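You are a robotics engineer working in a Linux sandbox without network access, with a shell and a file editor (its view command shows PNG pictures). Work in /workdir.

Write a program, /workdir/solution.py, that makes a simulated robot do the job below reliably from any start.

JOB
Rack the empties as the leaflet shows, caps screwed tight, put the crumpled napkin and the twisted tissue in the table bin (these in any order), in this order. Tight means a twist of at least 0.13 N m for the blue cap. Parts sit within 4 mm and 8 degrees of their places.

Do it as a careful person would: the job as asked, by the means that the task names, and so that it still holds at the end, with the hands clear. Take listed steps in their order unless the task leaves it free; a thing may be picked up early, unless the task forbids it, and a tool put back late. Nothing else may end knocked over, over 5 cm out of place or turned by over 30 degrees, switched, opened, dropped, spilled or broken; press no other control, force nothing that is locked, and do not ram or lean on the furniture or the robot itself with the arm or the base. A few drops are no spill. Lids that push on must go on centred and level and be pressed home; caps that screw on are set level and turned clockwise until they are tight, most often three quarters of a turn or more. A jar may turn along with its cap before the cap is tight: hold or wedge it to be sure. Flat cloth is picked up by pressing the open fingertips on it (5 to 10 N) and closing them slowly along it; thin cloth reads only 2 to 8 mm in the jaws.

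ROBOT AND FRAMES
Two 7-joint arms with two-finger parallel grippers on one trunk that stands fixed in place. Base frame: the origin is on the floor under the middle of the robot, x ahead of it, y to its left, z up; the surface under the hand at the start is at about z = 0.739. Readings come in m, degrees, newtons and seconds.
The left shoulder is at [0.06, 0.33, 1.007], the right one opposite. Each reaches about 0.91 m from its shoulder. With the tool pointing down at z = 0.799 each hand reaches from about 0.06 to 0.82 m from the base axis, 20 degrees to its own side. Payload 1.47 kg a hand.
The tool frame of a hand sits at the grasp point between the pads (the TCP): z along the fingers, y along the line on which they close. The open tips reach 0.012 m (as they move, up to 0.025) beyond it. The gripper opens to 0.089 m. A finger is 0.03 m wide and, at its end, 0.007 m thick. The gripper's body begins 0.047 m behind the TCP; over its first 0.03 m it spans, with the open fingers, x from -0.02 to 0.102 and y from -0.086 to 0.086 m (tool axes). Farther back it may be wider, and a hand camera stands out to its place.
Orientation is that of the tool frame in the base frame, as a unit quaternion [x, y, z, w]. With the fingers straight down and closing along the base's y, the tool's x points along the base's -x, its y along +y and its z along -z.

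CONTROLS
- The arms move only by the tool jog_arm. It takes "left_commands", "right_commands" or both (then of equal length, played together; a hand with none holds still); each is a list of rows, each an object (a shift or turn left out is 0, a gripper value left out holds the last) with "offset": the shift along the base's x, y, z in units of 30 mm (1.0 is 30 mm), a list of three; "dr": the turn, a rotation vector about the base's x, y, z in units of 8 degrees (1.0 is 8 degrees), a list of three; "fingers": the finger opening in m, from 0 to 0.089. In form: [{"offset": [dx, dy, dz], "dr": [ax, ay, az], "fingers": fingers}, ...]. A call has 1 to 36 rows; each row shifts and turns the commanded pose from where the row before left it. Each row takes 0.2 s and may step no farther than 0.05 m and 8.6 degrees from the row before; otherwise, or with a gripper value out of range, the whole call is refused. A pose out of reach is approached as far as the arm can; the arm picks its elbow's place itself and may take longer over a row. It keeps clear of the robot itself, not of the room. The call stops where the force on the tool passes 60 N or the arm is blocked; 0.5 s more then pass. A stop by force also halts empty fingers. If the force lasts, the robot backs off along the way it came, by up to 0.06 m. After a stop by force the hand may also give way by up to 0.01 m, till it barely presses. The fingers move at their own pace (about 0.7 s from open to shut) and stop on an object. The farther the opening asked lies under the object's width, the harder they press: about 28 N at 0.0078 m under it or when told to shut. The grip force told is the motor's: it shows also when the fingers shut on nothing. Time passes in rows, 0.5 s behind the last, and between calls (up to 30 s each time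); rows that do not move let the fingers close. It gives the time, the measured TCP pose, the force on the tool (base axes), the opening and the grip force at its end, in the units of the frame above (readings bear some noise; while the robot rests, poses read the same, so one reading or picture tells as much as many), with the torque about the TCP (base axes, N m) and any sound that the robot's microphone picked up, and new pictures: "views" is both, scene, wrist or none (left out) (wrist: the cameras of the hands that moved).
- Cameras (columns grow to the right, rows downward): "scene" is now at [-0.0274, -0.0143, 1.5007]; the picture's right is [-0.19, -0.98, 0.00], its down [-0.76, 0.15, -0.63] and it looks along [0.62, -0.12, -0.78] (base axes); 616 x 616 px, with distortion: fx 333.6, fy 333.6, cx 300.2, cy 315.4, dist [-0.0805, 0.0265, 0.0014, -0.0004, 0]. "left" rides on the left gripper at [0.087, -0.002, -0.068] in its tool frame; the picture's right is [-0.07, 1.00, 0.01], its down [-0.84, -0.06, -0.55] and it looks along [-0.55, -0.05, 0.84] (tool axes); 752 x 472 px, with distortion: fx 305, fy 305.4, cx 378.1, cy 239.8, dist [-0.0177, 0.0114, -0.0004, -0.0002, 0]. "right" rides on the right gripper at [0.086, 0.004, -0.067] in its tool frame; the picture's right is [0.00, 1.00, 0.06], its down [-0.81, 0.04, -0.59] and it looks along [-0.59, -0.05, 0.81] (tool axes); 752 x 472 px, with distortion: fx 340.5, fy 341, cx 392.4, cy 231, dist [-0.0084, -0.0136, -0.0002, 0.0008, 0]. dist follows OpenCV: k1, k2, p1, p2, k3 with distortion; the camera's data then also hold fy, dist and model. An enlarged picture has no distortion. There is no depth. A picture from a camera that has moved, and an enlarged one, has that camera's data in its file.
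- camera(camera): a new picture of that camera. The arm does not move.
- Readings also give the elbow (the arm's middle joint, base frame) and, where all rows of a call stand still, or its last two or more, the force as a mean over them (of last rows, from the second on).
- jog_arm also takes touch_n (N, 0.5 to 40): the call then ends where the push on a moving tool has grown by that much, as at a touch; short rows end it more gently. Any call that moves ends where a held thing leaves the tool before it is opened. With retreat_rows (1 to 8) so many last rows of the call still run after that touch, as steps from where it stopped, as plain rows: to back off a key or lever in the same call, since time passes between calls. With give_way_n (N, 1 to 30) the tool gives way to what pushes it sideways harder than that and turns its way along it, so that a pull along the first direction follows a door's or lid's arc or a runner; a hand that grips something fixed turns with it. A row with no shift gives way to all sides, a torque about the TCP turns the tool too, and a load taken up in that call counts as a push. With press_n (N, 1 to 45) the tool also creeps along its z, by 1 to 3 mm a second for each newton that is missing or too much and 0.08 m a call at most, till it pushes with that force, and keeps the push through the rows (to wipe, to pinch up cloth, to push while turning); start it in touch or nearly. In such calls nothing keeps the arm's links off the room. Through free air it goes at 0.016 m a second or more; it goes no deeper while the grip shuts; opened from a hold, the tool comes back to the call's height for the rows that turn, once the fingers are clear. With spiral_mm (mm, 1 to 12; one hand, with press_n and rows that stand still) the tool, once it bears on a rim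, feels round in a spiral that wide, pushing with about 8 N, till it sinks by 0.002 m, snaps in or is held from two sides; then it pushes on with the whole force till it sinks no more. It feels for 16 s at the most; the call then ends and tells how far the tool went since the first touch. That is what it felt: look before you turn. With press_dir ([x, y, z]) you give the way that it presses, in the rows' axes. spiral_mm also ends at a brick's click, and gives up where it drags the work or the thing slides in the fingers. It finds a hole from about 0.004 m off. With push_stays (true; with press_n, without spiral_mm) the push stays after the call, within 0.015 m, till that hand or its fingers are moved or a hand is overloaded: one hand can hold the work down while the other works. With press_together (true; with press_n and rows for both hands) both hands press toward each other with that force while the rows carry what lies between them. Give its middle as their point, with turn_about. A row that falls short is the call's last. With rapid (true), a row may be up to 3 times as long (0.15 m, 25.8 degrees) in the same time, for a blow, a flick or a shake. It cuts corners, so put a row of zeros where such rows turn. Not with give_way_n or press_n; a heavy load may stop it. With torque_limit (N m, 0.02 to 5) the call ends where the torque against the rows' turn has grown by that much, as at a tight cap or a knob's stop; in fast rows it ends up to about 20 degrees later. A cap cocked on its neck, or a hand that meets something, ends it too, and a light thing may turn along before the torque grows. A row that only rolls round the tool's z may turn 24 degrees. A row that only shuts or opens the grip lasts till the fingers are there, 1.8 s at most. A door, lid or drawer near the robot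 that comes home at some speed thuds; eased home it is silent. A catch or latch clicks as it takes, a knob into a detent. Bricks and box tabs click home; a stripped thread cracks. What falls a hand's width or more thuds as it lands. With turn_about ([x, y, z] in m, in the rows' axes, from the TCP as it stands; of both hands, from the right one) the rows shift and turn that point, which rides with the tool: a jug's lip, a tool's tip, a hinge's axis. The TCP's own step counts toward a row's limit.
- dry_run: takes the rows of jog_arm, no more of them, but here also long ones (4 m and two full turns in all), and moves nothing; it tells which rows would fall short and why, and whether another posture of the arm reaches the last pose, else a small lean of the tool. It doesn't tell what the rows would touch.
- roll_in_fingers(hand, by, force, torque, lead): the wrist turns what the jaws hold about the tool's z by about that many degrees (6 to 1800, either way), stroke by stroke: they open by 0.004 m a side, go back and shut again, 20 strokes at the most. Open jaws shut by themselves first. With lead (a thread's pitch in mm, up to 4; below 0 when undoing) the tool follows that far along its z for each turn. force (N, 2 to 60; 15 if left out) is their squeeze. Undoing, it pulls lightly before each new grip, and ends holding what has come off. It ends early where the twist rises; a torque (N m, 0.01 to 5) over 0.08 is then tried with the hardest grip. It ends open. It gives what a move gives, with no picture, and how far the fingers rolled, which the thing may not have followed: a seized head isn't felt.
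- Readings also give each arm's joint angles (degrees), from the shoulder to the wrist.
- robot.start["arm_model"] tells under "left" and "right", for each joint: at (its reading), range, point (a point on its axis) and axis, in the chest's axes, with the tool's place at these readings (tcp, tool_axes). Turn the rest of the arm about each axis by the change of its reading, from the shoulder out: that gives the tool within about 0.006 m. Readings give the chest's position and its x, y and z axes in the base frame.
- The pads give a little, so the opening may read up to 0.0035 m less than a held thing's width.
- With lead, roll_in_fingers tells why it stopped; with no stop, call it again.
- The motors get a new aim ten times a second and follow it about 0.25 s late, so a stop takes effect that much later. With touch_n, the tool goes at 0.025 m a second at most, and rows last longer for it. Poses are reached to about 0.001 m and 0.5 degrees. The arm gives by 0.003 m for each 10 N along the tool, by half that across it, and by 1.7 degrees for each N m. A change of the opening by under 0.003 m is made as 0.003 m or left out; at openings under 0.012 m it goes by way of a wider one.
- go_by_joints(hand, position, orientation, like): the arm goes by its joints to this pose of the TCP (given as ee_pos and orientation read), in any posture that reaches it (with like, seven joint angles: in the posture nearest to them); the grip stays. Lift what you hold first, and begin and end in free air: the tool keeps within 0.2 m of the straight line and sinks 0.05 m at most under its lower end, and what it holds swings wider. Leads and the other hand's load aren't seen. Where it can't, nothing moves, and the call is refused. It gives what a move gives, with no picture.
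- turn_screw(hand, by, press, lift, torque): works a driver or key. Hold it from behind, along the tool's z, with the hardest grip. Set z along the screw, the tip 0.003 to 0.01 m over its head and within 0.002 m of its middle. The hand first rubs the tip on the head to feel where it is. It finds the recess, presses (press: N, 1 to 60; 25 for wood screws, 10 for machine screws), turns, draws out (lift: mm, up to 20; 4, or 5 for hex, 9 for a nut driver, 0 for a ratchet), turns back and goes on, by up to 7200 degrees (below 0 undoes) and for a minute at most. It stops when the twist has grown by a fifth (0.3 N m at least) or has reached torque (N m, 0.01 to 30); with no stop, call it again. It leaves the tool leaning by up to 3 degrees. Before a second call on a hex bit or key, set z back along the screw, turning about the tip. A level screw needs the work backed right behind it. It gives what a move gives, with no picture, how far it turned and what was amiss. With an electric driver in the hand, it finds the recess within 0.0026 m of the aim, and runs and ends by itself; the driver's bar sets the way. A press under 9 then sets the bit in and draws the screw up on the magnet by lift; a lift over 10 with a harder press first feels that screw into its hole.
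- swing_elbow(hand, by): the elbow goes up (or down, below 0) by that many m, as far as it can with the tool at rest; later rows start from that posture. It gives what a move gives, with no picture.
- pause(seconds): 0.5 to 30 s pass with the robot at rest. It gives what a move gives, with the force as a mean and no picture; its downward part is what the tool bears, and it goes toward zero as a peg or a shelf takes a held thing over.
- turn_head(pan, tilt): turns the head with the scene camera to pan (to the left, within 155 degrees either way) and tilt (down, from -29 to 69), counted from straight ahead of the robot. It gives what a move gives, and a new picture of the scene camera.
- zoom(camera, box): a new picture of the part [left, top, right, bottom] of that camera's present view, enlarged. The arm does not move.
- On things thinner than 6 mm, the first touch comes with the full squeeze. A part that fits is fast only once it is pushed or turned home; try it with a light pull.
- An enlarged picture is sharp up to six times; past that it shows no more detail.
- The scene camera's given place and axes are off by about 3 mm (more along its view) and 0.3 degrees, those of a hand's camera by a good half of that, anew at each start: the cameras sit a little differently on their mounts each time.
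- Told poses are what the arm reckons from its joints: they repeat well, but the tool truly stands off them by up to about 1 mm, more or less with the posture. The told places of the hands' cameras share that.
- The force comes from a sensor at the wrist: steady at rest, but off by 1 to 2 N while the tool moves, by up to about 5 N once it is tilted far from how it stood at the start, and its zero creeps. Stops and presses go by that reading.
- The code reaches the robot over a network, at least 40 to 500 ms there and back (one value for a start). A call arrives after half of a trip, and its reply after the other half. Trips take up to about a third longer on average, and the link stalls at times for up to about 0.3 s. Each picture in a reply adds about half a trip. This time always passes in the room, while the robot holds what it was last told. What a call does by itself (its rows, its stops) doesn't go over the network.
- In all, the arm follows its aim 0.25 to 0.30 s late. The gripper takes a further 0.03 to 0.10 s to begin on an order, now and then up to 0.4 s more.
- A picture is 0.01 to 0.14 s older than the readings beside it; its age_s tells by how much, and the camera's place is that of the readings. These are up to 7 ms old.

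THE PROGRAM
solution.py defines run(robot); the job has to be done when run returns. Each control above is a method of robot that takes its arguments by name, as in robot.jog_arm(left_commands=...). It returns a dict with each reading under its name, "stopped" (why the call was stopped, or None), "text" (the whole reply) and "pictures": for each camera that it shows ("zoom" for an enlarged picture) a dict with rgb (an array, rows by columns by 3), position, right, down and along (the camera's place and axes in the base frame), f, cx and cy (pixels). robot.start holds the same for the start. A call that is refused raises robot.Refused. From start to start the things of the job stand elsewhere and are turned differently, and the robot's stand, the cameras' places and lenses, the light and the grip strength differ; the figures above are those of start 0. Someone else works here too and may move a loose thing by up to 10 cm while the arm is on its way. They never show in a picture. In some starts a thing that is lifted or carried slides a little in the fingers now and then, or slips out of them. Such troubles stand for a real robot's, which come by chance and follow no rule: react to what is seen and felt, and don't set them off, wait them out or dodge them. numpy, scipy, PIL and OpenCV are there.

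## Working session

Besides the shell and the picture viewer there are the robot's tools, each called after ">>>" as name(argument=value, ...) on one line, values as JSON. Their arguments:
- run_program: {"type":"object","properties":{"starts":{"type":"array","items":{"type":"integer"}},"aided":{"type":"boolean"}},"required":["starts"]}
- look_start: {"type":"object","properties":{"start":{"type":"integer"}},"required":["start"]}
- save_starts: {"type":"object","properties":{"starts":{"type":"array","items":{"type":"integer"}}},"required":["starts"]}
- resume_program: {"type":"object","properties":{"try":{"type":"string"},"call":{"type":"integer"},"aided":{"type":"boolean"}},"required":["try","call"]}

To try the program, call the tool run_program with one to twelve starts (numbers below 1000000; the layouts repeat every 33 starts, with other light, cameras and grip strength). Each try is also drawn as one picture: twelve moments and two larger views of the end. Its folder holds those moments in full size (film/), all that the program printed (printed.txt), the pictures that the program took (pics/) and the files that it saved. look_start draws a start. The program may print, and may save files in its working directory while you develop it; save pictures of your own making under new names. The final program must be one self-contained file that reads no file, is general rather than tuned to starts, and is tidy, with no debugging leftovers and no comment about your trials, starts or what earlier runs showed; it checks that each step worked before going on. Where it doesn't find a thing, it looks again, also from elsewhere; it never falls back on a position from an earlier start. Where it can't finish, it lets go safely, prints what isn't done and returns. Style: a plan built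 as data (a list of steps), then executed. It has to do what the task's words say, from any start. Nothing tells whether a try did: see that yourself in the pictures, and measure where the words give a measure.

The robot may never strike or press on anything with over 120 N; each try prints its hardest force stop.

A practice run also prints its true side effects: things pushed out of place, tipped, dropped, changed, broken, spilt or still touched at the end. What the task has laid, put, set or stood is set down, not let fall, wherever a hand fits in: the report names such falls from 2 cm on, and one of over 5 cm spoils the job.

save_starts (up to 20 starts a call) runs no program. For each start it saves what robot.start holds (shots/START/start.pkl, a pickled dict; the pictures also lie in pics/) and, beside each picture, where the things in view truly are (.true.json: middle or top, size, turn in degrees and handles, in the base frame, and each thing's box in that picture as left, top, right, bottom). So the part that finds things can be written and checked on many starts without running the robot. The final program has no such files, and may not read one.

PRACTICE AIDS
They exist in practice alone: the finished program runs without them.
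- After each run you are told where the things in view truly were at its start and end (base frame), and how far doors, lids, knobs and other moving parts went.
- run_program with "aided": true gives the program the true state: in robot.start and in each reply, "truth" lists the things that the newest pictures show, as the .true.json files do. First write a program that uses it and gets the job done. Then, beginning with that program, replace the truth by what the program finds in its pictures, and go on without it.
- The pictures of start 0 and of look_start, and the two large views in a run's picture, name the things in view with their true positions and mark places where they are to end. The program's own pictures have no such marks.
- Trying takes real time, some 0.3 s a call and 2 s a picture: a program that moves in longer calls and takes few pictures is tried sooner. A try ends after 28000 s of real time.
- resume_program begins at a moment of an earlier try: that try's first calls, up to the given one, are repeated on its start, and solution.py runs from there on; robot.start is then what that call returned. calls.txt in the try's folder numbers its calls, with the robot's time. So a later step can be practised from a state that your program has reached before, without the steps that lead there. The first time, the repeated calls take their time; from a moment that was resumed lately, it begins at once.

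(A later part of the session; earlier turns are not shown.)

View /workdir/out/m0.png

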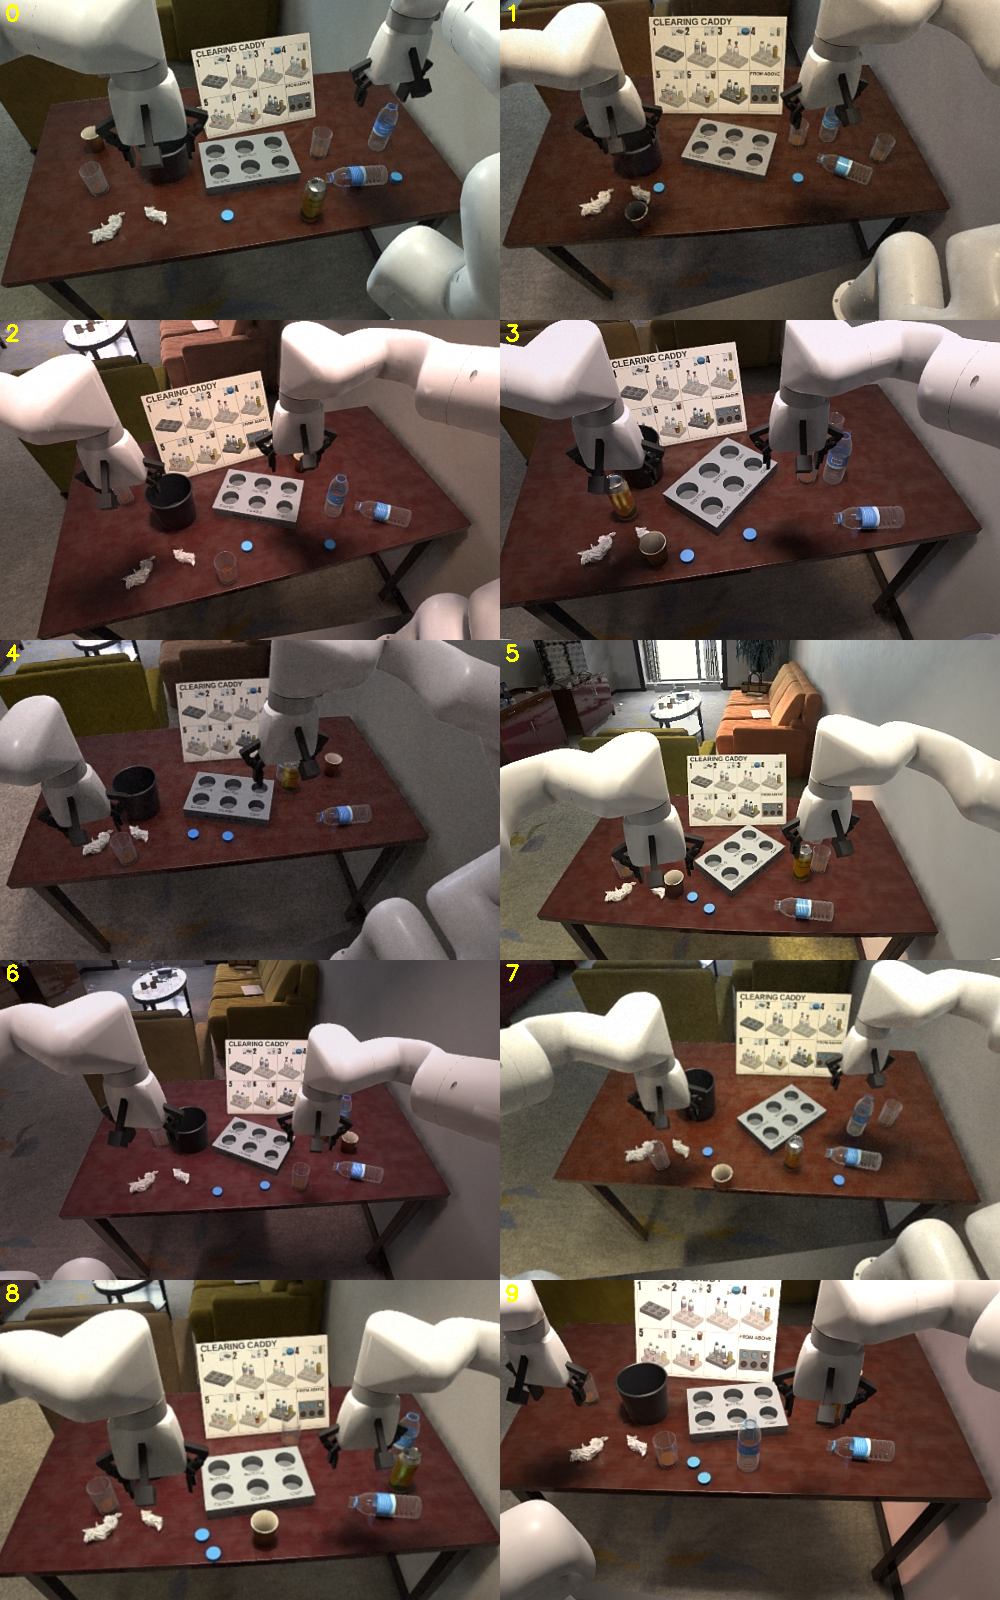

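View /workdir/out/m10.png

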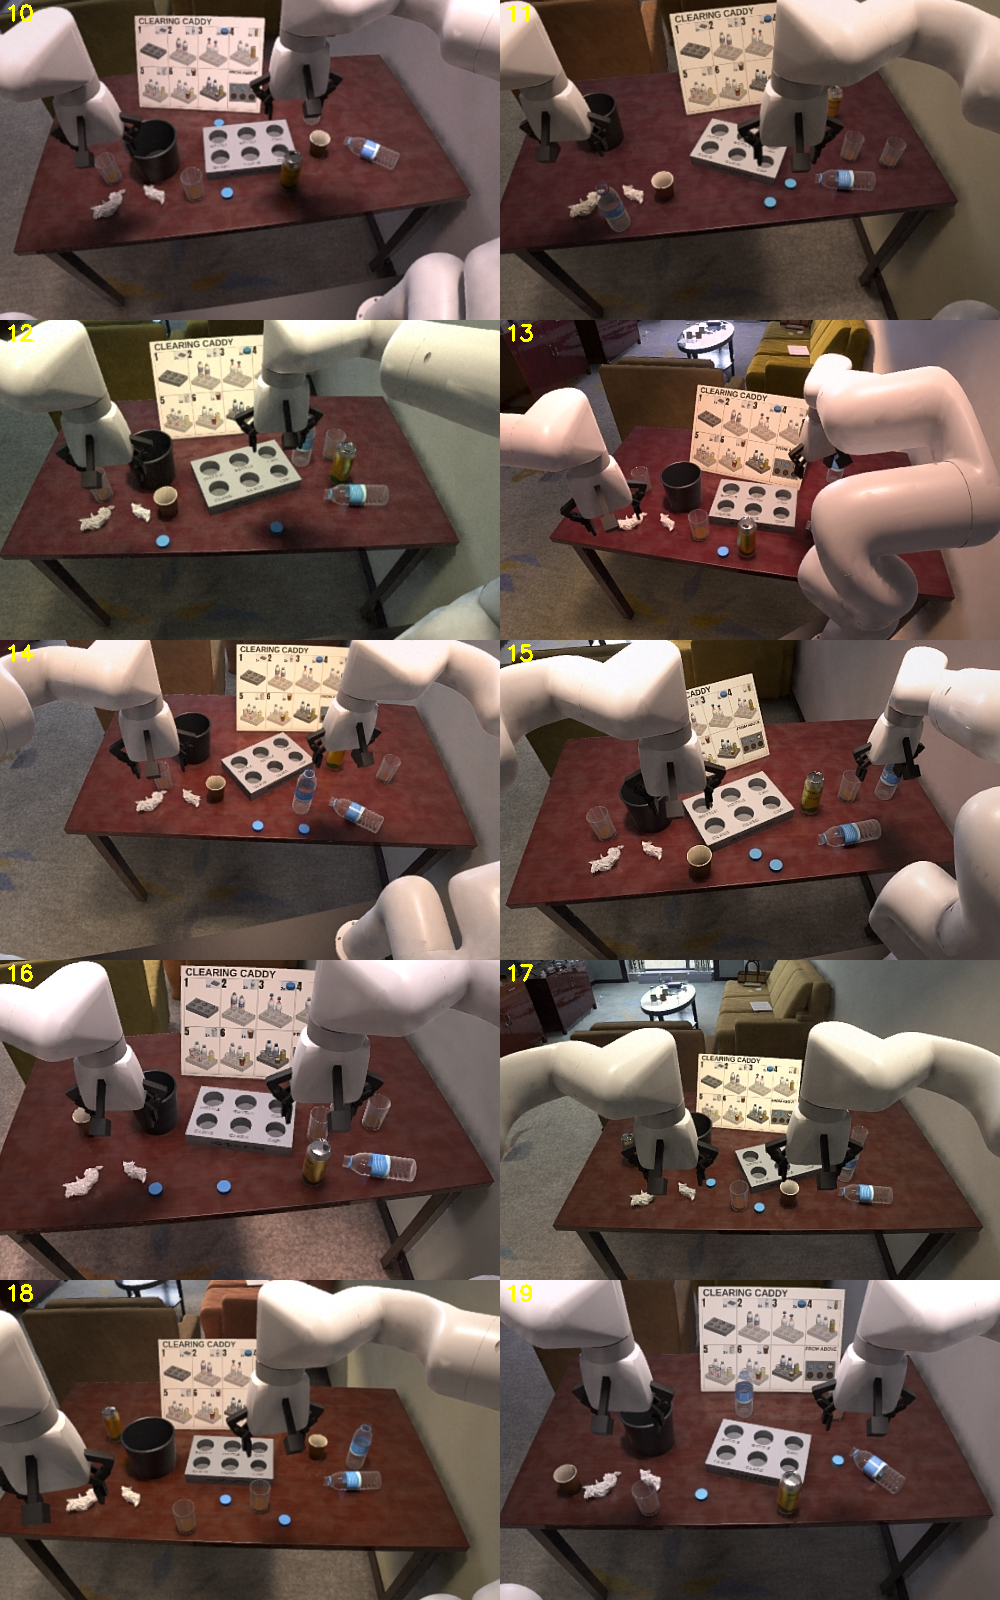

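```bash
cd /workdir; cat > dev/truths.py <<'EOF'
import pickle, numpy as np, cv2, json,sys
for s in range(9,20):
    d=pickle.load(open(f'shots/{s}/start.pkl','rb'))
    T={}
    for c in ('scene','left','right'):
        for t in json.load(open(f'shots/{s}/pics/000_{c}.true.json'))['things']:
            if 'centre' not in t: print(t); continue
            T[(t['name'],tuple(t['centre']))]=t
    print('---',s,d['left_ee_pos'],d['right_ee_pos'],d['head pan, tilt'], d['left_joint angles'], d['right_joint angles'])
    for k,t in sorted(T.items()):
        print('  ',t['name'][-7:],t['centre'][:2],t.get('size',[0])[-1],t.get('yaw') if t['name'] in('clearing caddy','drained bottle') else '',t.get('tilt') or '',end=';')
    print()
for s in range(20):
    d=pickle.load(open(f'shots/{s}/start.pkl','rb'))
    print(s,{c:(round(p['f']),p['rgb'].shape, np.round(p.get('dist',[0])[:2],3).tolist(), p.get('model')) for c,p in d['pictures'].items()}, d['pictures']['scene']['position'])
print(d['pictures']['scene'].keys())
EOF
python3 dev/truths.py
```

```text
{'name': 'table bin', 'top': [0.664, 0.375, 0.74], 'size': [0.083, 0.083], 'yaw': -169.0}
{'name': 'table bin', 'top': [0.664, 0.375, 0.74], 'size': [0.083, 0.083], 'yaw': -169.0}
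{'name': 'table bin', 'top': [0.664, 0.375, 0.74], 'size': [0.083, 0.083], 'yaw': -169.0}
--- 9 [0.4502, 0.4566, 0.9855] [0.4586, -0.06, 1.0224] [10.3, 51.9] [-48.1, -13.7, 27.9, 126.6, 6.9, 65.7, 156.2] [29.9, 0.6, 4.2, 107.1, -0.1, 72.3, -145.9]
   lue cap [0.458, 0.163] 0.015  ;   lue cap [0.501, 0.201] 0.015  ;   g caddy [0.691, 0.126] 0.039 -73.0 ;    napkin [0.485, 0.479] 0  ;    bottle [0.529, 0.065] 0.167 -1.0 ;    bottle [0.612, -0.216] 0.167 -172.0 92;   ned can [0.713, -0.132] 0.13  ;   per cup [0.87, -0.194] 0.07  ;   ble bin [0.664, 0.375] 0.124  ;    tissue [0.527, 0.362] 0  ;   tumbler [0.501, 0.268] 0.086  ;   tumbler [0.68, 0.565] 0.086  ;
--- 10 [0.4157, 0.2039, 1.0294] [0.4306, -0.1698, 1.0704] [-8.6, 52.4] [71.4, -28.3, -42.5, 125.7, -19.2, 76.7, -142.9] [65.6, -18.6, -35.6, 114.9, -10.9, 80.6, -146.6]
   lue cap [0.455, -0.024] 0.015  ;   lue cap [0.727, -0.027] 0.015  ;   g caddy [0.598, -0.105] 0.039 -91.0 ;    napkin [0.458, 0.298] 0  ;    bottle [0.531, -0.467] 0.167 144.0 92;    bottle [0.709, -0.333] 0.167 109.0 ;   ned can [0.461, -0.198] 0.13  ;   per cup [0.565, -0.31] 0.07  ;   ble bin [0.588, 0.164] 0.125  ;    tissue [0.481, 0.176] 0  ;   tumbler [0.472, 0.063] 0.085  ;   tumbler [0.561, 0.301] 0.085  ;
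{'name': 'table bin', 'top': [0.769, 0.402, 0.747], 'size': [0.083, 0.083], 'yaw': -46.0}
{'name': 'table bin', 'top': [0.769, 0.402, 0.747], 'size': [0.083, 0.083], 'yaw': -46.0}
{'name': 'table bin', 'top': [0.769, 0.402, 0.747], 'size': [0.083, 0.083], 'yaw': -46.0}
--- 11 [0.4539, 0.306, 1.0198] [0.3788, -0.0993, 1.0617] [-2.9, 52.3] [74.3, -34.6, -56.6, 123.2, -28.8, 79.1, -151.0] [47.1, -16.9, -9.6, 118.5, -2.8, 78.2, -141.5]
   lue cap [0.491, -0.101] 0.014  ;   lue cap [0.553, -0.165] 0.014  ;   g caddy [0.681, -0.031] 0.038 -112.0 ;    napkin [0.502, 0.394] 0  ;    bottle [0.448, 0.297] 0.164 16.0 ;    bottle [0.55, -0.315] 0.164 178.0 92;   ned can [0.826, -0.329] 0.127  ;   per cup [0.537, 0.183] 0.069  ;   ble bin [0.769, 0.402] 0.134  ;    tissue [0.536, 0.274] 0  ;   tumbler [0.629, -0.474] 0.084  ;   tumbler [0.658, -0.358] 0.084  ;
--- 12 [0.4208, 0.1928, 1.057] [0.4769, -0.1322, 1.0557] [-6.3, 50.9] [72.2, -25.7, -41.5, 119.9, -17.0, 80.4, -143.5] [22.6, -3.5, 2.7, 106.3, 0.1, 77.2, -154.6]
   lue cap [0.453, 0.159] 0.016  ;   lue cap [0.464, -0.153] 0.016  ;   g caddy [0.664, -0.087] 0.043 -75.0 ;    napkin [0.544, 0.351] 0  ;    bottle [0.544, -0.404] 0.185 177.0 92;    bottle [0.728, -0.281] 0.185 76.0 ;   ned can [0.624, -0.378] 0.144  ;   per cup [0.559, 0.144] 0.078  ;   ble bin [0.709, 0.195] 0.133  ;    tissue [0.559, 0.227] 0  ;   tumbler [0.645, 0.351] 0.095  ;   tumbler [0.739, -0.389] 0.095  ;
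--- 13 [0.4627, 0.0156, 1.0379] [0.4275, -0.4896, 1.0169] [-28.1, 47.1] [25.0, 6.4, 13.8, 97.8, -1.6, 76.0, -140.8] [-74.8, -21.8, 44.4, 123.6, 15.8, 72.9, 142.8]
   lue cap [0.455, -0.6] 0.016  ;   lue cap [0.469, -0.229] 0.016  ;   g caddy [0.589, -0.409] 0.042 -128.0 ;    napkin [0.721, -0.003] 0  ;    bottle [0.354, -0.562] 0.179 127.0 92;    bottle [0.583, -0.762] 0.179 -20.0 ;   ned can [0.441, -0.296] 0.139  ;   leaflet [0.826, -0.518] 0.286  ;   per cup [0.442, -0.714] 0.075  ;   ble bin [0.739, -0.208] 0.132  ;    tissue [0.665, -0.114] 0  ;   tumbler [0.571, -0.197] 0.092  ;   tumbler [0.875, -0.089] 0.092  ;
--- 14 [0.4583, 0.0645, 1.0231] [0.4273, -0.3318, 1.0074] [-11.1, 56.7] [24.9, 0.1, 8.8, 107.6, 0.0, 72.3, -146.3] [78.5, -51.4, -56.8, 128.1, -41.1, 87.2, -142.7]
   lue cap [0.413, -0.295] 0.015  ;   lue cap [0.451, -0.163] 0.015  ;   g caddy [0.686, -0.253] 0.039 -68.0 ;    napkin [0.6, 0.145] 0  ;    bottle [0.431, -0.463] 0.169 139.0 92;    bottle [0.499, -0.312] 0.169 -10.0 ;   ned can [0.65, -0.479] 0.131  ;   per cup [0.591, -0.061] 0.071  ;   ble bin [0.808, -0.012] 0.128  ;    tissue [0.594, 0.02] 0  ;   tumbler [0.568, -0.639] 0.086  ;   tumbler [0.674, 0.101] 0.086  ;
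--- 15 [0.3897, 0.0372, 1.063] [0.4845, -0.4227, 0.9927] [-8.5, 51.2] [37.5, -7.5, 3.8, 109.3, 0.5, 78.2, -138.8] [-67.2, -12.5, 51.0, 120.8, 10.5, 67.5, 159.1]
   lue cap [0.418, -0.175] 0.016  ;   lue cap [0.463, -0.126] 0.016  ;   g caddy [0.628, -0.099] 0.043 -71.0 ;    napkin [0.501, 0.286] 0  ;    bottle [0.479, -0.403] 0.183 -171.0 92;    bottle [0.64, -0.595] 0.183 50.0 ;   ned can [0.609, -0.323] 0.143  ;   per cup [0.439, 0.027] 0.077  ;   ble bin [0.646, 0.162] 0.138  ;    tissue [0.52, 0.163] 0  ;   tumbler [0.607, 0.303] 0.094  ;   tumbler [0.646, -0.463] 0.094  ;
--- 16 [0.4164, 0.2023, 1.0134] [0.3699, -0.1287, 1.074] [-0.4, 50.0] [55.7, -22.7, -31.0, 128.3, -12.1, 71.8, -149.4] [56.4, -22.6, -18.8, 120.3, -7.2, 81.4, -140.1]
   lue cap [0.427, 0.196] 0.015  ;   lue cap [0.432, 0.034] 0.015  ;   g caddy [0.637, -0.014] 0.04 -100.0 ;    napkin [0.44, 0.373] 0  ;    bottle [0.476, -0.345] 0.173 174.0 92;    bottle [0.689, -0.291] 0.173 62.0 ;   ned can [0.455, -0.178] 0.134  ;   per cup [0.615, 0.402] 0.073  ;   ble bin [0.654, 0.22] 0.128  ;    tissue [0.476, 0.254] 0  ;   tumbler [0.59, -0.21] 0.088  ;   tumbler [0.635, -0.371] 0.088  ;
--- 17 [0.3684, 0.1322, 1.0791] [0.3722, -0.123, 1.0878] [0.1, 40.7] [43.8, -22.0, -9.0, 119.9, -3.4, 81.9, -144.0] [57.1, -21.4, -18.9, 117.0, -6.8, 83.3, -139.8]
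   lue cap [0.528, -0.047] 0.014  ;   lue cap [0.626, 0.107] 0.014  ;    napkin [0.565, 0.303] 0  ;    bottle [0.569, -0.379] 0.162 178.0 92;    bottle [0.66, -0.339] 0.162 5.0 ;   ned can [0.723, 0.383] 0.126  ;   per cup [0.56, -0.136] 0.068  ;    tissue [0.589, 0.181] 0  ;   tumbler [0.547, 0.014] 0.083  ;   tumbler [0.804, -0.42] 0.083  ;
--- 18 [0.355, 0.1651, 1.0939] [0.4257, -0.1818, 1.0727] [-12.7, 45.4] [59.8, -29.8, -22.5, 121.4, -11.0, 86.6, -139.3] [65.5, -21.0, -35.9, 116.0, -12.3, 81.4, -146.6]
   lue cap [0.468, -0.248] 0.014  ;   lue cap [0.568, -0.109] 0.014  ;   g caddy [0.708, -0.154] 0.037 -106.0 ;    napkin [0.644, 0.272] 0  ;    bottle [0.546, -0.474] 0.16 173.0 92;    bottle [0.626, -0.526] 0.16 10.0 ;   ned can [0.9, 0.19] 0.124  ;   per cup [0.685, -0.418] 0.067  ;    tissue [0.637, 0.147] 0  ;   tumbler [0.511, 0.004] 0.082  ;   tumbler [0.535, -0.196] 0.082  ;
--- 19 [0.4064, 0.2215, 1.0682] [0.4291, -0.173, 1.0687] [3.6, 49.6] [70.4, -31.9, -40.1, 121.6, -20.0, 84.2, -143.1] [65.6, -19.3, -35.7, 115.6, -11.3, 80.5, -146.9]
   lue cap [0.47, 0.132] 0.014  ;   lue cap [0.605, -0.23] 0.014  ;   g caddy [0.611, -0.013] 0.038 -101.0 ;    napkin [0.472, 0.392] 0  ;    bottle [0.574, -0.327] 0.165 139.0 92;    bottle [0.79, 0.042] 0.165 53.0 ;   ned can [0.45, -0.084] 0.128  ;   per cup [0.469, 0.476] 0.069  ;   ble bin [0.649, 0.296] 0.136  ;    tissue [0.506, 0.272] 0  ;   tumbler [0.428, 0.258] 0.084  ;   tumbler [0.793, -0.239] 0.084  ;
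0 {'scene': (334, (616, 616, 3), [-0.08, 0.026], 'radial'), 'right': (340, (472, 752, 3), [-0.008, -0.014], 'radial'), 'left': (305, (472, 752, 3), [-0.018, 0.011], 'radial')} [-0.0274 -0.0143  1.5007]
1 {'scene': (313, (616, 616, 3), [-0.12, 0.028], 'radial'), 'right': (334, (472, 752, 3), [0.027, -0.011], 'radial'), 'left': (369, (472, 752, 3), [-0.036, 0.007], 'radial')} [-0.0304 -0.0189  1.4981]
2 {'scene': (290, (616, 616, 3), [-0.077, 0.032], 'radial'), 'right': (324, (472, 752, 3), [0.036, -0.013], 'radial'), 'left': (320, (472, 752, 3), [-0.012, 0.01], 'radial')} [-0.0253 -0.0116  1.5029]
3 {'scene': (338, (616, 616, 3), [-0.084, 0.033], 'radial'), 'right': (323, (472, 752, 3), [0.01, -0.004], 'radial'), 'left': (324, (472, 752, 3), [-0.004, 0.005], 'radial')} [-2.6300e-02 -1.3000e-03  1.5002e+00]
4 {'scene': (314, (616, 616, 3), [-0.114, 0.022], 'radial'), 'right': (356, (472, 752, 3), [0.013, 0.008], 'radial'), 'left': (369, (472, 752, 3), [-0.034, -0.004], 'radial')} [-0.0286 -0.0231  1.5021]
5 {'scene': (284, (616, 616, 3), [-0.132, 0.03], 'radial'), 'right': (369, (472, 752, 3), [0.01, 0.003], 'radial'), 'left': (321, (472, 752, 3), [0.016, 0.004], 'radial')} [-0.0179 -0.0193  1.5193]
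6 {'scene': (281, (616, 616, 3), [-0.094, 0.033], 'radial'), 'right': (322, (472, 752, 3), [0.004, 0.005], 'radial'), 'left': (327, (472, 752, 3), [-0.035, 0.03], 'radial')} [-0.0232  0.0096  1.5035]
7 {'scene': (287, (616, 616, 3), [-0.071, 0.026], 'radial'), 'right': (378, (472, 752, 3), [-0.034, 0.004], 'radial'), 'left': (327, (472, 752, 3), [-0.038, 0.028], 'radial')} [-0.0294 -0.0096  1.4971]
8 {'scene': (354, (616, 616, 3), [-0.094, 0.024], 'radial'), 'right': (379, (472, 752, 3), [0.0, -0.005], 'radial'), 'left': (351, (472, 752, 3), [-0.02, 0.014], 'radial')} [-0.0233 -0.0103  1.5057]
9 {'scene': (365, (616, 616, 3), [-0.078, 0.018], 'radial'), 'right': (349, (472, 752, 3), [0.027, -0.013], 'radial'), 'left': (366, (472, 752, 3), [0.022, 0.006], 'radial')} [-0.0281  0.0134  1.4995]
10 {'scene': (319, (616, 616, 3), [-0.14, 0.026], 'radial'), 'right': (306, (472, 752, 3), [0.024, 0.004], 'radial'), 'left': (353, (472, 752, 3), [-0.032, 0.0], 'radial')} [-0.0281 -0.0113  1.4989]
11 {'scene': (338, (616, 616, 3), [-0.09, 0.024], 'radial'), 'right': (312, (472, 752, 3), [0.015, -0.004], 'radial'), 'left': (366, (472, 752, 3), [0.031, -0.013], 'radial')} [-0.0273 -0.0038  1.4991]
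12 {'scene': (326, (616, 616, 3), [-0.113, 0.044], 'radial'), 'right': (350, (472, 752, 3), [0.002, -0.003], 'radial'), 'left': (345, (472, 752, 3), [-0.026, 0.01], 'radial')} [-0.0249 -0.0085  1.4992]
13 {'scene': (298, (616, 616, 3), [-0.122, 0.043], 'radial'), 'right': (353, (472, 752, 3), [0.008, 0.008], 'radial'), 'left': (387, (472, 752, 3), [-0.033, -0.014], 'radial')} [-0.0319 -0.0375  1.5061]
14 {'scene': (305, (616, 616, 3), [-0.126, 0.027], 'radial'), 'right': (356, (472, 752, 3), [0.0, -0.015], 'radial'), 'left': (336, (472, 752, 3), [0.001, -0.017], 'radial')} [-0.033  -0.0136  1.4936]
15 {'scene': (324, (616, 616, 3), [-0.096, 0.033], 'radial'), 'right': (322, (472, 752, 3), [-0.025, 0.01], 'radial'), 'left': (357, (472, 752, 3), [-0.008, 0.017], 'radial')} [-0.027  -0.0112  1.5005]
16 {'scene': (368, (616, 616, 3), [-0.135, 0.013], 'radial'), 'right': (407, (472, 752, 3), [-0.04, -0.012], 'radial'), 'left': (327, (472, 752, 3), [-0.035, 0.015], 'radial')} [-2.5000e-02 -6.0000e-04  1.5021e+00]
17 {'scene': (302, (616, 616, 3), [-0.09, 0.021], 'radial'), 'right': (349, (472, 752, 3), [-0.01, 0.007], 'radial'), 'left': (381, (472, 752, 3), [-0.03, 0.015], 'radial')} [-1.7500e-02  2.0000e-04  1.5153e+00]
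18 {'scene': (348, (616, 616, 3), [-0.088, 0.017], 'radial'), 'right': (341, (472, 752, 3), [-0.019, 0.003], 'radial'), 'left': (384, (472, 752, 3), [0.025, 0.007], 'radial')} [-0.023  -0.0178  1.5084]
19 {'scene': (357, (616, 616, 3), [-0.134, 0.034], 'radial'), 'right': (310, (472, 752, 3), [-0.023, -0.001], 'radial'), 'left': (350, (472, 752, 3), [0.0, 0.01], 'radial')} [-0.0248  0.0049  1.5027]
dict_keys(['position', 'right', 'down', 'along', 'f', 'cx', 'cy', 'fy', 'dist', 'model', 'age_s', 'rgb'])
```

```bash
cd /workdir; cat > dev/lib0.py <<'EOF'
import numpy as np, pickle
from scipy.spatial.transform import Rotation as Rot
def pose(r,h):
    return np.array(r[h+'_ee_pos']), Rot.from_quat(r[h+'_orientation']).as_matrix()
def tool(yaw, tilt=0):
    """yaw: direction of the camera side (tool x); tilt>0 raises the camera side"""
    return (Rot.from_euler('z',yaw,degrees=True)*Rot.from_euler('y',-tilt,degrees=True)*Rot.from_euler('x',180,degrees=True)).as_matrix()
def rows_to(r,h,p,R=None,step=0.03,rstep=7,fingers=None,rv=None):
    p0,R0=pose(r,h)
    d=np.array(p)-p0
    if rv is None: rv=np.zeros(3) if R is None else Rot.from_matrix(R@R0.T).as_rotvec(degrees=True)
    n=int(max(1,np.ceil(np.linalg.norm(d)/step),np.ceil(np.linalg.norm(rv)/rstep)))
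    row={'offset':(d/n/0.03).tolist(),'dr':(np.array(rv)/n/8).tolist()}
    if fingers is not None: row['fingers']=fingers
    return [dict(row) for _ in range(n)]
class B:
    def __init__(s,robot):
        s.robot=robot; s.r=robot.start; s.pics={}
    def go(s,h,p,R=None,step=0.03,rstep=7,fingers=None,rv=None,**kw):
        rows=rows_to(s.r,h,p,R,step,rstep,fingers,rv)
        for i in range(0,len(rows),36):
            s.r=s.robot.jog_arm(**{h+'_commands':rows[i:i+36]},**kw)
            if s.r['stopped']: break
        s.show(h,p)
        return s.r
    def rel(s,h,d,**kw):
        return s.go(h,pose(s.r,h)[0]+np.array(d),**kw)
    def grip(s,h,w):
        s.r=s.robot.jog_arm(**{h+'_commands':[{'fingers':w}]}); s.show(h); return s.r
    def show(s,h,p=None):
        r=s.r
        print(h[0],r['clock'],r[h+'_ee_pos'],'err',None if p is None else np.round((np.array(r[h+'_ee_pos'])-p)*1000,1),'F',r[h+'_ft_force'],'T',r[h+'_torque'],'w',r[h+'_grip_width'],r[h+'_finger_force'],'q',np.round(r[h+'_joint angles']).astype(int).tolist(),r['stopped'] or '')
        extra=[l for l in r['text'].split('\n') if not l.startswith(('left_','right_','clock','chest','head'))]
        if extra: print('    ',' | '.join(extra))
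    def zoom_at(s,cam,P,size,pic=None):
        pic=pic or s.robot.camera(camera=cam)['pictures'][cam]
        u,v=proj(pic,np.array(P,float)); d=(np.array(P)-pic['position'])@pic['along']
        H,W=pic['rgb'].shape[:2]
        h=size*pic['f']/d/2; w=h*W/H
        return s.robot.zoom(camera=cam,box=[int(max(0,u-w)),int(max(0,v-h)),int(min(W,u+w)),int(min(H,v+h))])['pictures']['zoom']
def proj(pic,P):
    d=np.asarray(P,float)-np.array(pic['position'])
    z=d@np.array(pic['along']); x=d@np.array(pic['right'])/z; y=d@np.array(pic['down'])/z
    if 'dist' in pic:
        k1,k2,p1,p2,k3=pic['dist']; r2=x*x+y*y; k=1+k1*r2+k2*r2*r2+k3*r2**3
        x,y=x*k+2*p1*x*y+p2*(r2+2*x*x), y*k+p1*(r2+2*y*y)+2*p2*x*y
    return np.stack([pic['f']*x+pic['cx'],pic.get('fy',pic['f'])*y+pic['cy']],-1)
def back(pic,uv,z):
    import cv2
    uv=np.asarray(uv,float).reshape(-1,1,2)
    K=np.array([[pic['f'],0,pic['cx']],[0,pic.get('fy',pic['f']),pic['cy']],[0,0,1]])
    n=cv2.undistortPoints(uv,K,np.array(pic.get('dist',[0,0,0,0,0]),float)).reshape(-1,2)
    d=n[:,:1]*np.array(pic['right'])+n[:,1:]*np.array(pic['down'])+np.array(pic['along'])
    o=np.array(pic['position'])
    return o+d*((z-o[2])/d[:,2])[:,None]
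def load(path):
    import json,cv2
    p=json.load(open(path+'.json')); p['rgb']=cv2.imread(path+'.png')[:,:,::-1].copy()
    for k in ('position','right','down','along'): p[k]=np.array(p[k])
    return p
EOF
cat > solution.py <<'EOF'
import sys; sys.path.insert(0,'/workdir/dev')
import os
print(os.getcwd(), os.listdir('.'))
from lib0 import *
def run(robot):
    b=B(robot)
    T=robot.start['truth']
    b.go('left',[0.33,0.36,1.22],tool(150))
    b.go('right',[0.33,-0.36,1.22],tool(-150))
    pic=robot.camera(camera='scene')['pictures']['scene']
    robot.camera(camera='left'); robot.camera(camera='right')
    for t in T:
        b.zoom_at('scene',t['centre'],0.2 if 'caddy' not in t['name'] else 0.35,pic)
    print(robot.dry_run(left_commands=[{'offset':[20,0,-10]},{'dr':[0,0,20]}])['text'])
    print(robot.dry_run(left_commands=[{'offset':[5,0,-5]},{'dr':[0,0,-20]}]))
EOF
```

```text
(no output)
```

>>> run_program(starts=[0], aided=true)

```text
start 0: the program ran to its end; ended at 6 s after 19 calls; force stops 0; side effects: none; picture: runs/003_start0/film.png
truly, at the start (base frame, m): drained bottle middle [0.659, -0.593, 0.826], turned -93.0 degrees; drained bottle middle [0.528, -0.457, 0.765], turned 178.0 degrees; drained can middle [0.439, -0.288, 0.807], turned -79.0 degrees; used tumbler middle [0.643, 0.282, 0.784], turned 72.0 degrees; used tumbler middle [0.659, -0.391, 0.784], turned 79.0 degrees; paper cup middle [0.818, 0.302, 0.776], turned 97.0 degrees; blue cap middle [0.513, -0.587, 0.747], turned 82.0 degrees; blue cap middle [0.474, -0.07, 0.747], turned -14.0 degrees; crumpled napkin middle [0.488, 0.242, 0.753]; twisted tissue middle [0.511, 0.12, 0.751]; table bin middle [0.687, 0.074, 0.803], turned 106.0 degrees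; clearing caddy middle [0.649, -0.161, 0.759], turned -89.0 degrees
truly, at the end (base frame, m): drained bottle middle [0.659, -0.593, 0.826], turned -93.0 degrees; drained bottle middle [0.528, -0.457, 0.765], turned 178.0 degrees; drained can middle [0.439, -0.288, 0.807], turned -79.0 degrees; used tumbler middle [0.643, 0.282, 0.784], turned 72.0 degrees; used tumbler middle [0.659, -0.391, 0.784], turned 79.0 degrees; paper cup middle [0.818, 0.302, 0.776], turned 97.0 degrees; blue cap middle [0.513, -0.587, 0.747], turned 82.0 degrees; blue cap middle [0.474, -0.07, 0.747], turned -14.0 degrees; crumpled napkin middle [0.488, 0.242, 0.753]; twisted tissue middle [0.511, 0.12, 0.751]
06, 0.3595, 1.2199] err [ 0.6 -0.5 -0.1] F [0.3, 0.4, -0.6] T [-0.07, 0.07, 0.0] w 0.0887 0.0 q [74, -48, -33, 100, -28, 121, -175] 
     left joints allow a turn about the tool's z of: [40.0, -360.0]
r 5.0 [0.3296, -0.36, 1.2197] err [-0.4  0.  -0.3] F [0.1, 0.3, -0.4] T [-0.04, 0.01, 0.0] w 0.0887 0.1 q [-48, -36, 22, 102, 14, 111, 125] 
     right joints allow a turn about the tool's z of: [110.0, -360.0]
left hand would fall short: row 1, 2 (row 1: joint 7 at its end (1 is at the shoulder); short by 0.352 m and 0.0 degrees; no clear posture reaches the last pose from here)
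{'stopped': None, 'text': 'left hand would fall short: row 2 (row 2: joint 7 at its end (1 is at the shoulder); short by 0.0 m and 136.0 degrees; another posture of the arm reaches the last pose)', 'left hand would fall short': 'row 2 (row 2: joint 7 at its end (1 is at the shoulder); short by 0.0 m and 136.0 degrees; another posture of the arm reaches the last pose)', 'truth': [{'name': 'drained bottle', 'centre': [0.659, -0.593, 0.826], 'size': [0.056, 0.056, 0.173], 'yaw': -93.0, 'tilt': 0, 'foot_top_z': [0.739, 0.912]}, {'name': 'drained bottle', 'centre': [0.528, -0.457, 0.765], 'size': [0.056, 0.056, 0.173], 'yaw': 178.0, 'tilt': 92, 'foot_top_z': [0.728, 0.802]}, {'name': 'drained can', 'centre': [0.439, -0.288, 0.807], 'size': [0.053, 0.053, 0.135], 'yaw': -79.0, 'tilt': 0, 'foot_top_z': [0.739, 0.874]}, {'name': 'used tumbler', 'centre': [0.643, 0.282, 0.784], 'size': [0.058, 0.057, 0.089], 'yaw': 72.0, 'tilt': 0, 'foot_top_z': [0.739, 0.828]}, {'name': 'used tumbler', 'centre': [0.659, -0.391, 0.784], 'size': [0.058, 0.057, 0.089], 'yaw': 79.0, 'tilt': 0, 'foot_top_z': [0.739, 0.828]}, {'name': 'paper cup', 'centre': [0.818, 0.302, 0.776], 'size': [0.058, 0.057, 0.073], 'yaw': 97.0, 'tilt': 0, 'foot_top_z': [0.739, 0.812]}, {'name': 'blue cap', 'centre': [0.513, -0.587, 0.747], 'size': [0.033, 0.033, 0.015], 'yaw': 82.0, 'tilt': 0, 'foot_top_z': [0.739, 0.754]}, {'name': 'blue cap', 'centre': [0.474, -0.07, 0.747], 'size': [0.033, 0.033, 0.015], 'yaw': -14.0, 'tilt': 0, 'foot_top_z': [0.739, 0.754]}, {'name': 'crumpled napkin', 'centre': [0.488, 0.242, 0.753], 'corners': [[0.524, 0.225, 0.748], [0.471, 0.275, 0.764], [0.463, 0.263, 0.75], [0.519, 0.214, 0.754]], 'top_z': 0.771}, {'name': 'twisted tissue', 'centre': [0.511, 0.12, 0.751], 'corners': [[0.538, 0.139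, 0.753], [0.521, 0.145, 0.753], [0.488, 0.101, 0.753], [0.508, 0.096, 0.747]], 'top_z': 0.765}], 'pictures': {}}
```

```bash
cd /workdir; head -c 600 runs/003_start0/printed.txt; ls runs/003_start0/pics | tr '\n' ' '; cat > dev/m.py <<'EOF'
#!/usr/bin/env python3
# montage: m.py out cols width files...
import sys,cv2,numpy as np,os
out,cols,w=sys.argv[1],int(sys.argv[2]),int(sys.argv[3]); fs=sys.argv[4:]
ims=[]
for f in fs:
    im=cv2.imread(f); im=cv2.resize(im,(w,int(im.shape[0]*w/im.shape[1])),interpolation=cv2.INTER_AREA if im.shape[1]>w else cv2.INTER_CUBIC)
    cv2.putText(im,os.path.basename(f)[:-4],(3,14),0,0.45,(0,255,255),1); ims.append(im)
rows=[]
for i in range(0,len(ims),cols):
    r=ims[i:i+cols]; h=max(x.shape[0] for x in r)
    r=[np.pad(x,((0,h-x.shape[0]),(0,0),(0,0))) for x in r]+[np.zeros((h,w,3),np.uint8)]*(cols-len(r))
    rows.append(np.hstack(r))
cv2.imwrite(out,np.vstack(rows))
EOF
chmod +x dev/m.py; dev/m.py out/a.png 2 700 runs/003_start0/pics/00[1-5]_{scene,left,right}.png 2>&1 | tail -1;  dev/m.py out/b.png 4 400 runs/003_start0/pics/*zoom.png; ls runs/003_start0/pics/*.png | head -8
```

```text
/workdir/runs/003_start0 ['.link', 'solution.py', 'printed.txt', 'pics']
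l 3.0 [0.3306, 0.3595, 1.2199] err [ 0.6 -0.5 -0.1] F [0.3, 0.4, -0.6] T [-0.07, 0.07, 0.0] w 0.0887 0.0 q [74, -48, -33, 100, -28, 121, -175] 
     left joints allow a turn about the tool's z of: [40.0, -360.0]
r 5.0 [0.3296, -0.36, 1.2197] err [-0.4  0.  -0.3] F [0.1, 0.3, -0.4] T [-0.04, 0.01, 0.0] w 0.0887 0.1 q [-48, -36, 22, 102, 14, 111, 125] 
     right joints allow a turn about the tool's z of: [110.0, -360.0]
left hand would fall short: row 1, 2 (row 1: joint 7 at its end (1 is at the shoulder); short by 0.352 m000_left.json 000_left.png 000_right.json 000_right.png 000_scene.json 000_scene.png 004_scene.json 004_scene.png 005_left.json 005_left.png 006_right.json 006_right.png 007_zoom.json 007_zoom.png 008_zoom.json 008_zoom.png 009_zoom.json 009_zoom.png 010_zoom.json 010_zoom.png 011_zoom.json 011_zoom.png 012_zoom.json 012_zoom.png 013_zoom.json 013_zoom.png 014_zoom.json 014_zoom.png 015_zoom.json 015_zoom.png 016_zoom.json 016_zoom.png 017_zoom.json 017_zoom.png 018_zoom.json 018_zoom.png AttributeError: 'NoneType' object has no attribute 'shape'
runs/003_start0/pics/000_left.png
runs/003_start0/pics/000_right.png
runs/003_start0/pics/000_scene.png
runs/003_start0/pics/004_scene.png
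runs/003_start0/pics/005_left.png
runs/003_start0/pics/006_right.png
runs/003_start0/pics/007_zoom.png
runs/003_start0/pics/008_zoom.png
```

View /workdir/out/b.png

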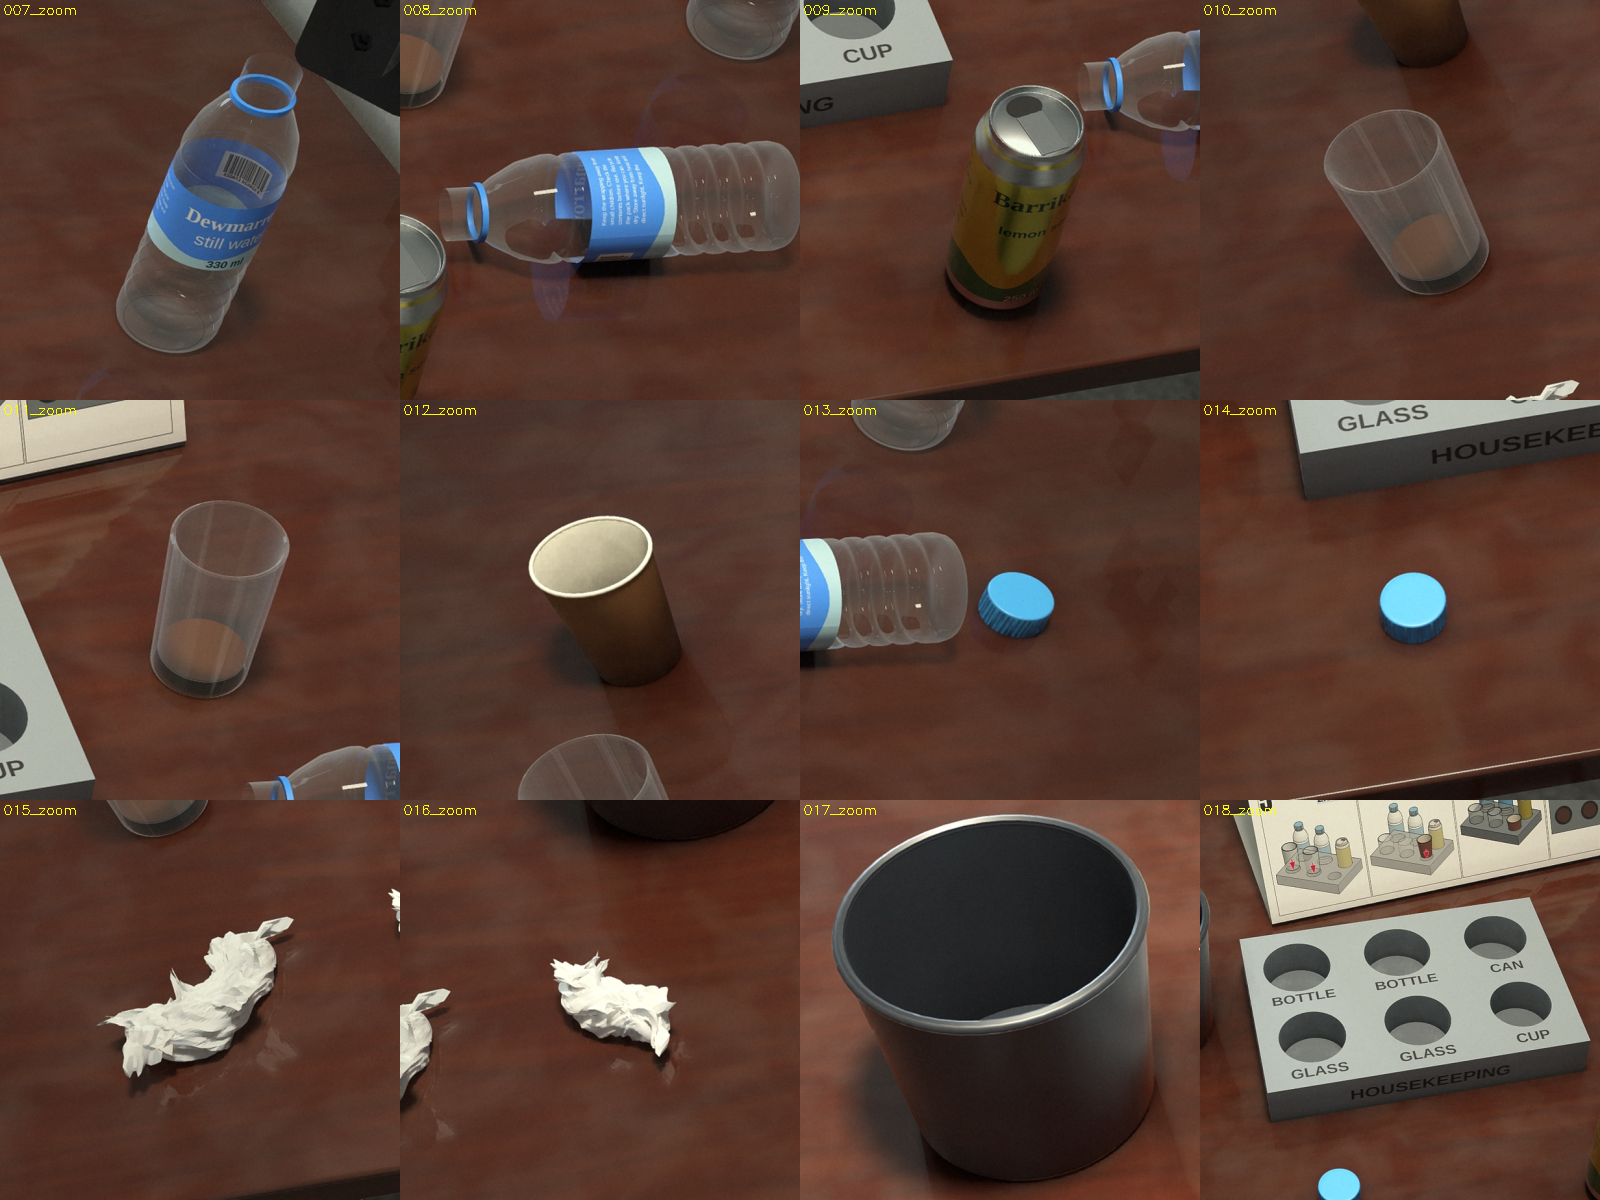

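```bash
cd /workdir; dev/m.py out/a.png 2 752 runs/003_start0/pics/00{5_left,6_right,4_scene}.png runs/003_start0/pics/018_zoom.png
```

```text
(no output)
```

View /workdir/out/a.png

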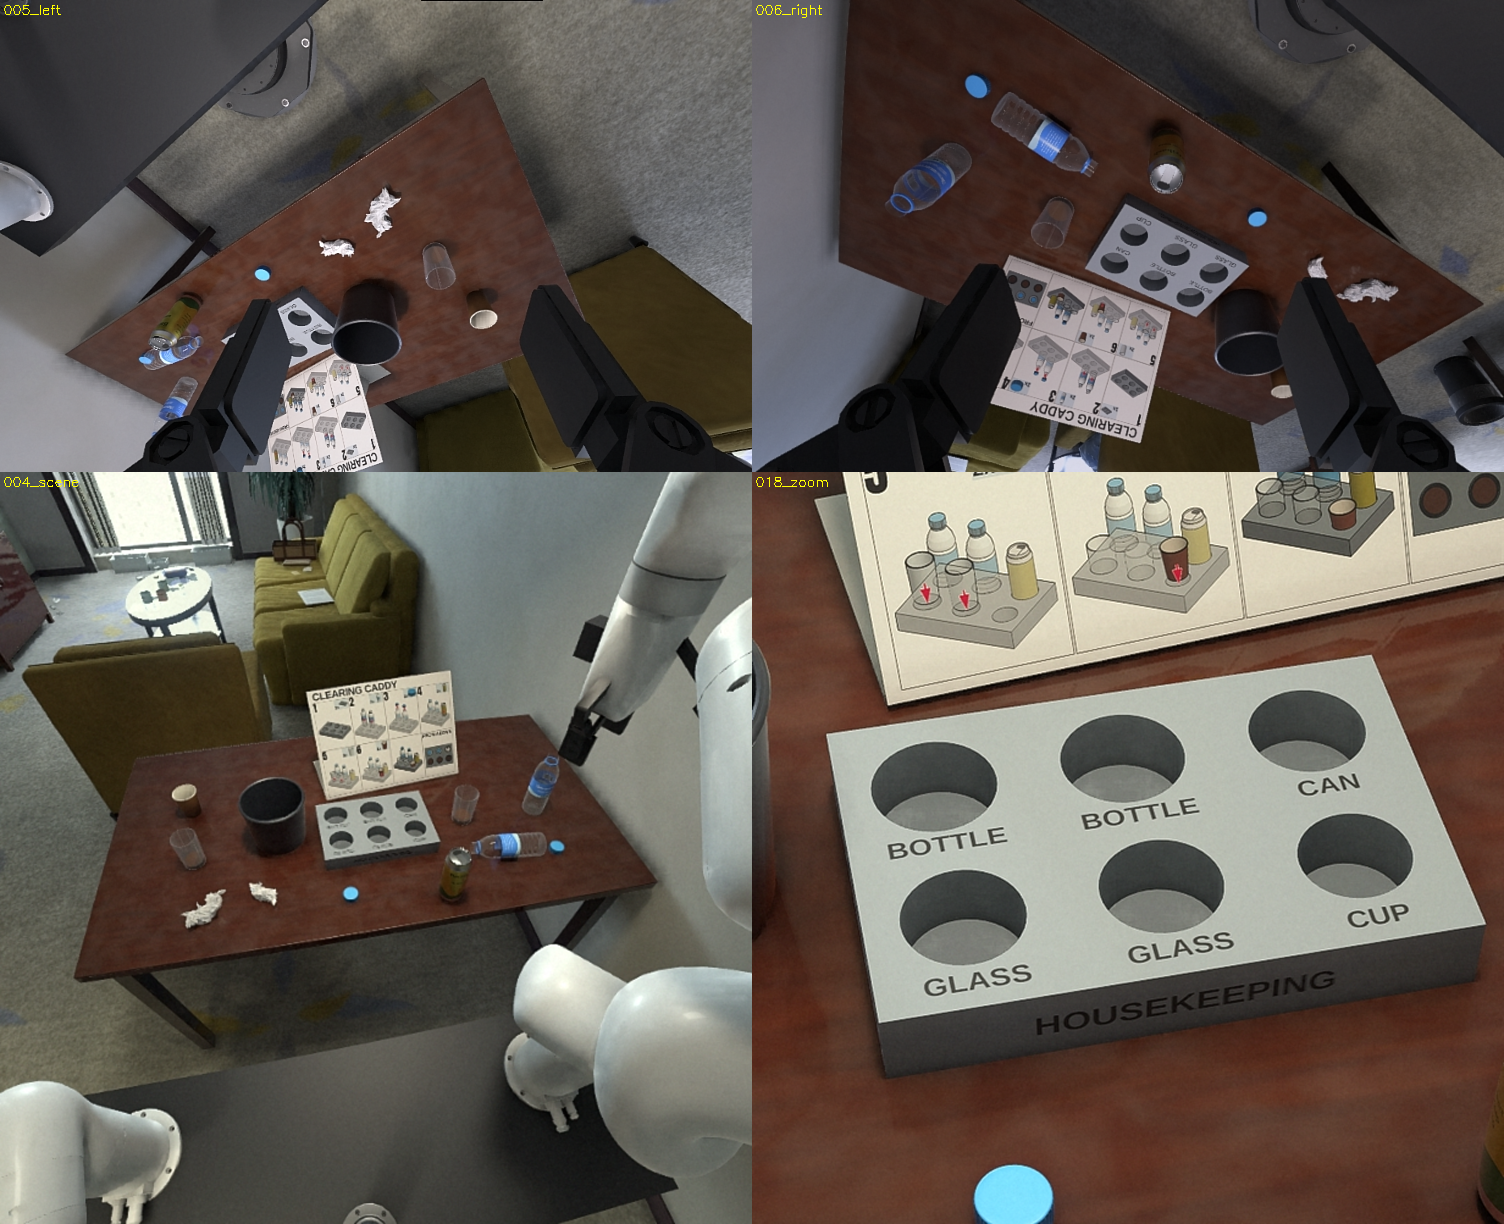

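```bash
cd /workdir; cat > solution.py <<'EOF'
import sys; sys.path.insert(0,'/workdir/dev')
from lib0 import *
def run(robot):
    b=B(robot)
    b.go('right',[0.33,-0.40,1.22],tool(-150))
    b.go('left',[0.40,0.15,1.2],tool(-180))
    b.go('left',[0.45,0.15,1.26],tool(-90))
    pic=robot.turn_head(pan=19,tilt=15)['pictures']['scene']
    P=pose(b.r,'left')[0]
    out=[]
    b.go('left',P,tool(-71))
    out.append((b.zoom_at('scene',P+[0,0,0.13],0.42,pic),pose(b.r,'left')))
    b.go('left',P,tool(19))
    for w in (0.089,0.066,0.04,0.0):
        b.grip('left',w)
        out.append((b.zoom_at('scene',P+[0,0,0.13 if w>0.08 else 0.04],0.42 if w>0.08 else 0.22,pic),pose(b.r,'left')))
    pickle.dump(out,open('hand.pkl','wb'))
EOF
cat > dev/handgrid.py <<'EOF'
import sys; sys.path.insert(0,'/workdir/dev')
from lib0 import *; import cv2
out=pickle.load(open(sys.argv[1],'rb'))
ims=[]
for i,(pic,(p,R)) in enumerate(out):
    ax=0 if i==0 else 1
    S=2200 if i<2 else 3300
    a=np.arange(-0.11,0.11,1/S) if i!=0 else np.arange(-0.1,0.14,1/S); z=np.arange(-0.32,0.04,1/S) if i<2 else np.arange(-0.13,0.04,1/S)
    A,Z=np.meshgrid(a,z)
    P=p+A[...,None]*R[:,ax]+Z[...,None]*R[:,2]
    uv=proj(pic,P).astype(np.float32)
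    im=cv2.remap(pic['rgb'],uv[...,0],uv[...,1],cv2.INTER_CUBIC)
    im=(255*(im/255.)**0.55).astype(np.uint8)
    for k in np.arange(-32,15,2):
        x=int((k/100-a[0])*S); y=int((k/100-z[0])*S)
        cv2.line(im,(x,0),(x,im.shape[0]),(255,0,0) if k==0 else (0,160,0),1); cv2.line(im,(0,y),(im.shape[1],y),(255,0,0) if k==0 else (0,160,0),1)
        cv2.putText(im,str(k),(x+2,12),0,0.4,(255,0,255),1); cv2.putText(im,str(k),(2,y-2),0,0.4,(255,0,255),1)
    ims.append(im)
cv2.imwrite('out/a.png',np.hstack(ims[:2])[:,:,::-1]); cv2.imwrite('out/b.png',np.hstack(ims[2:])[:,:,::-1])
EOF
```

```text
(no output)
```

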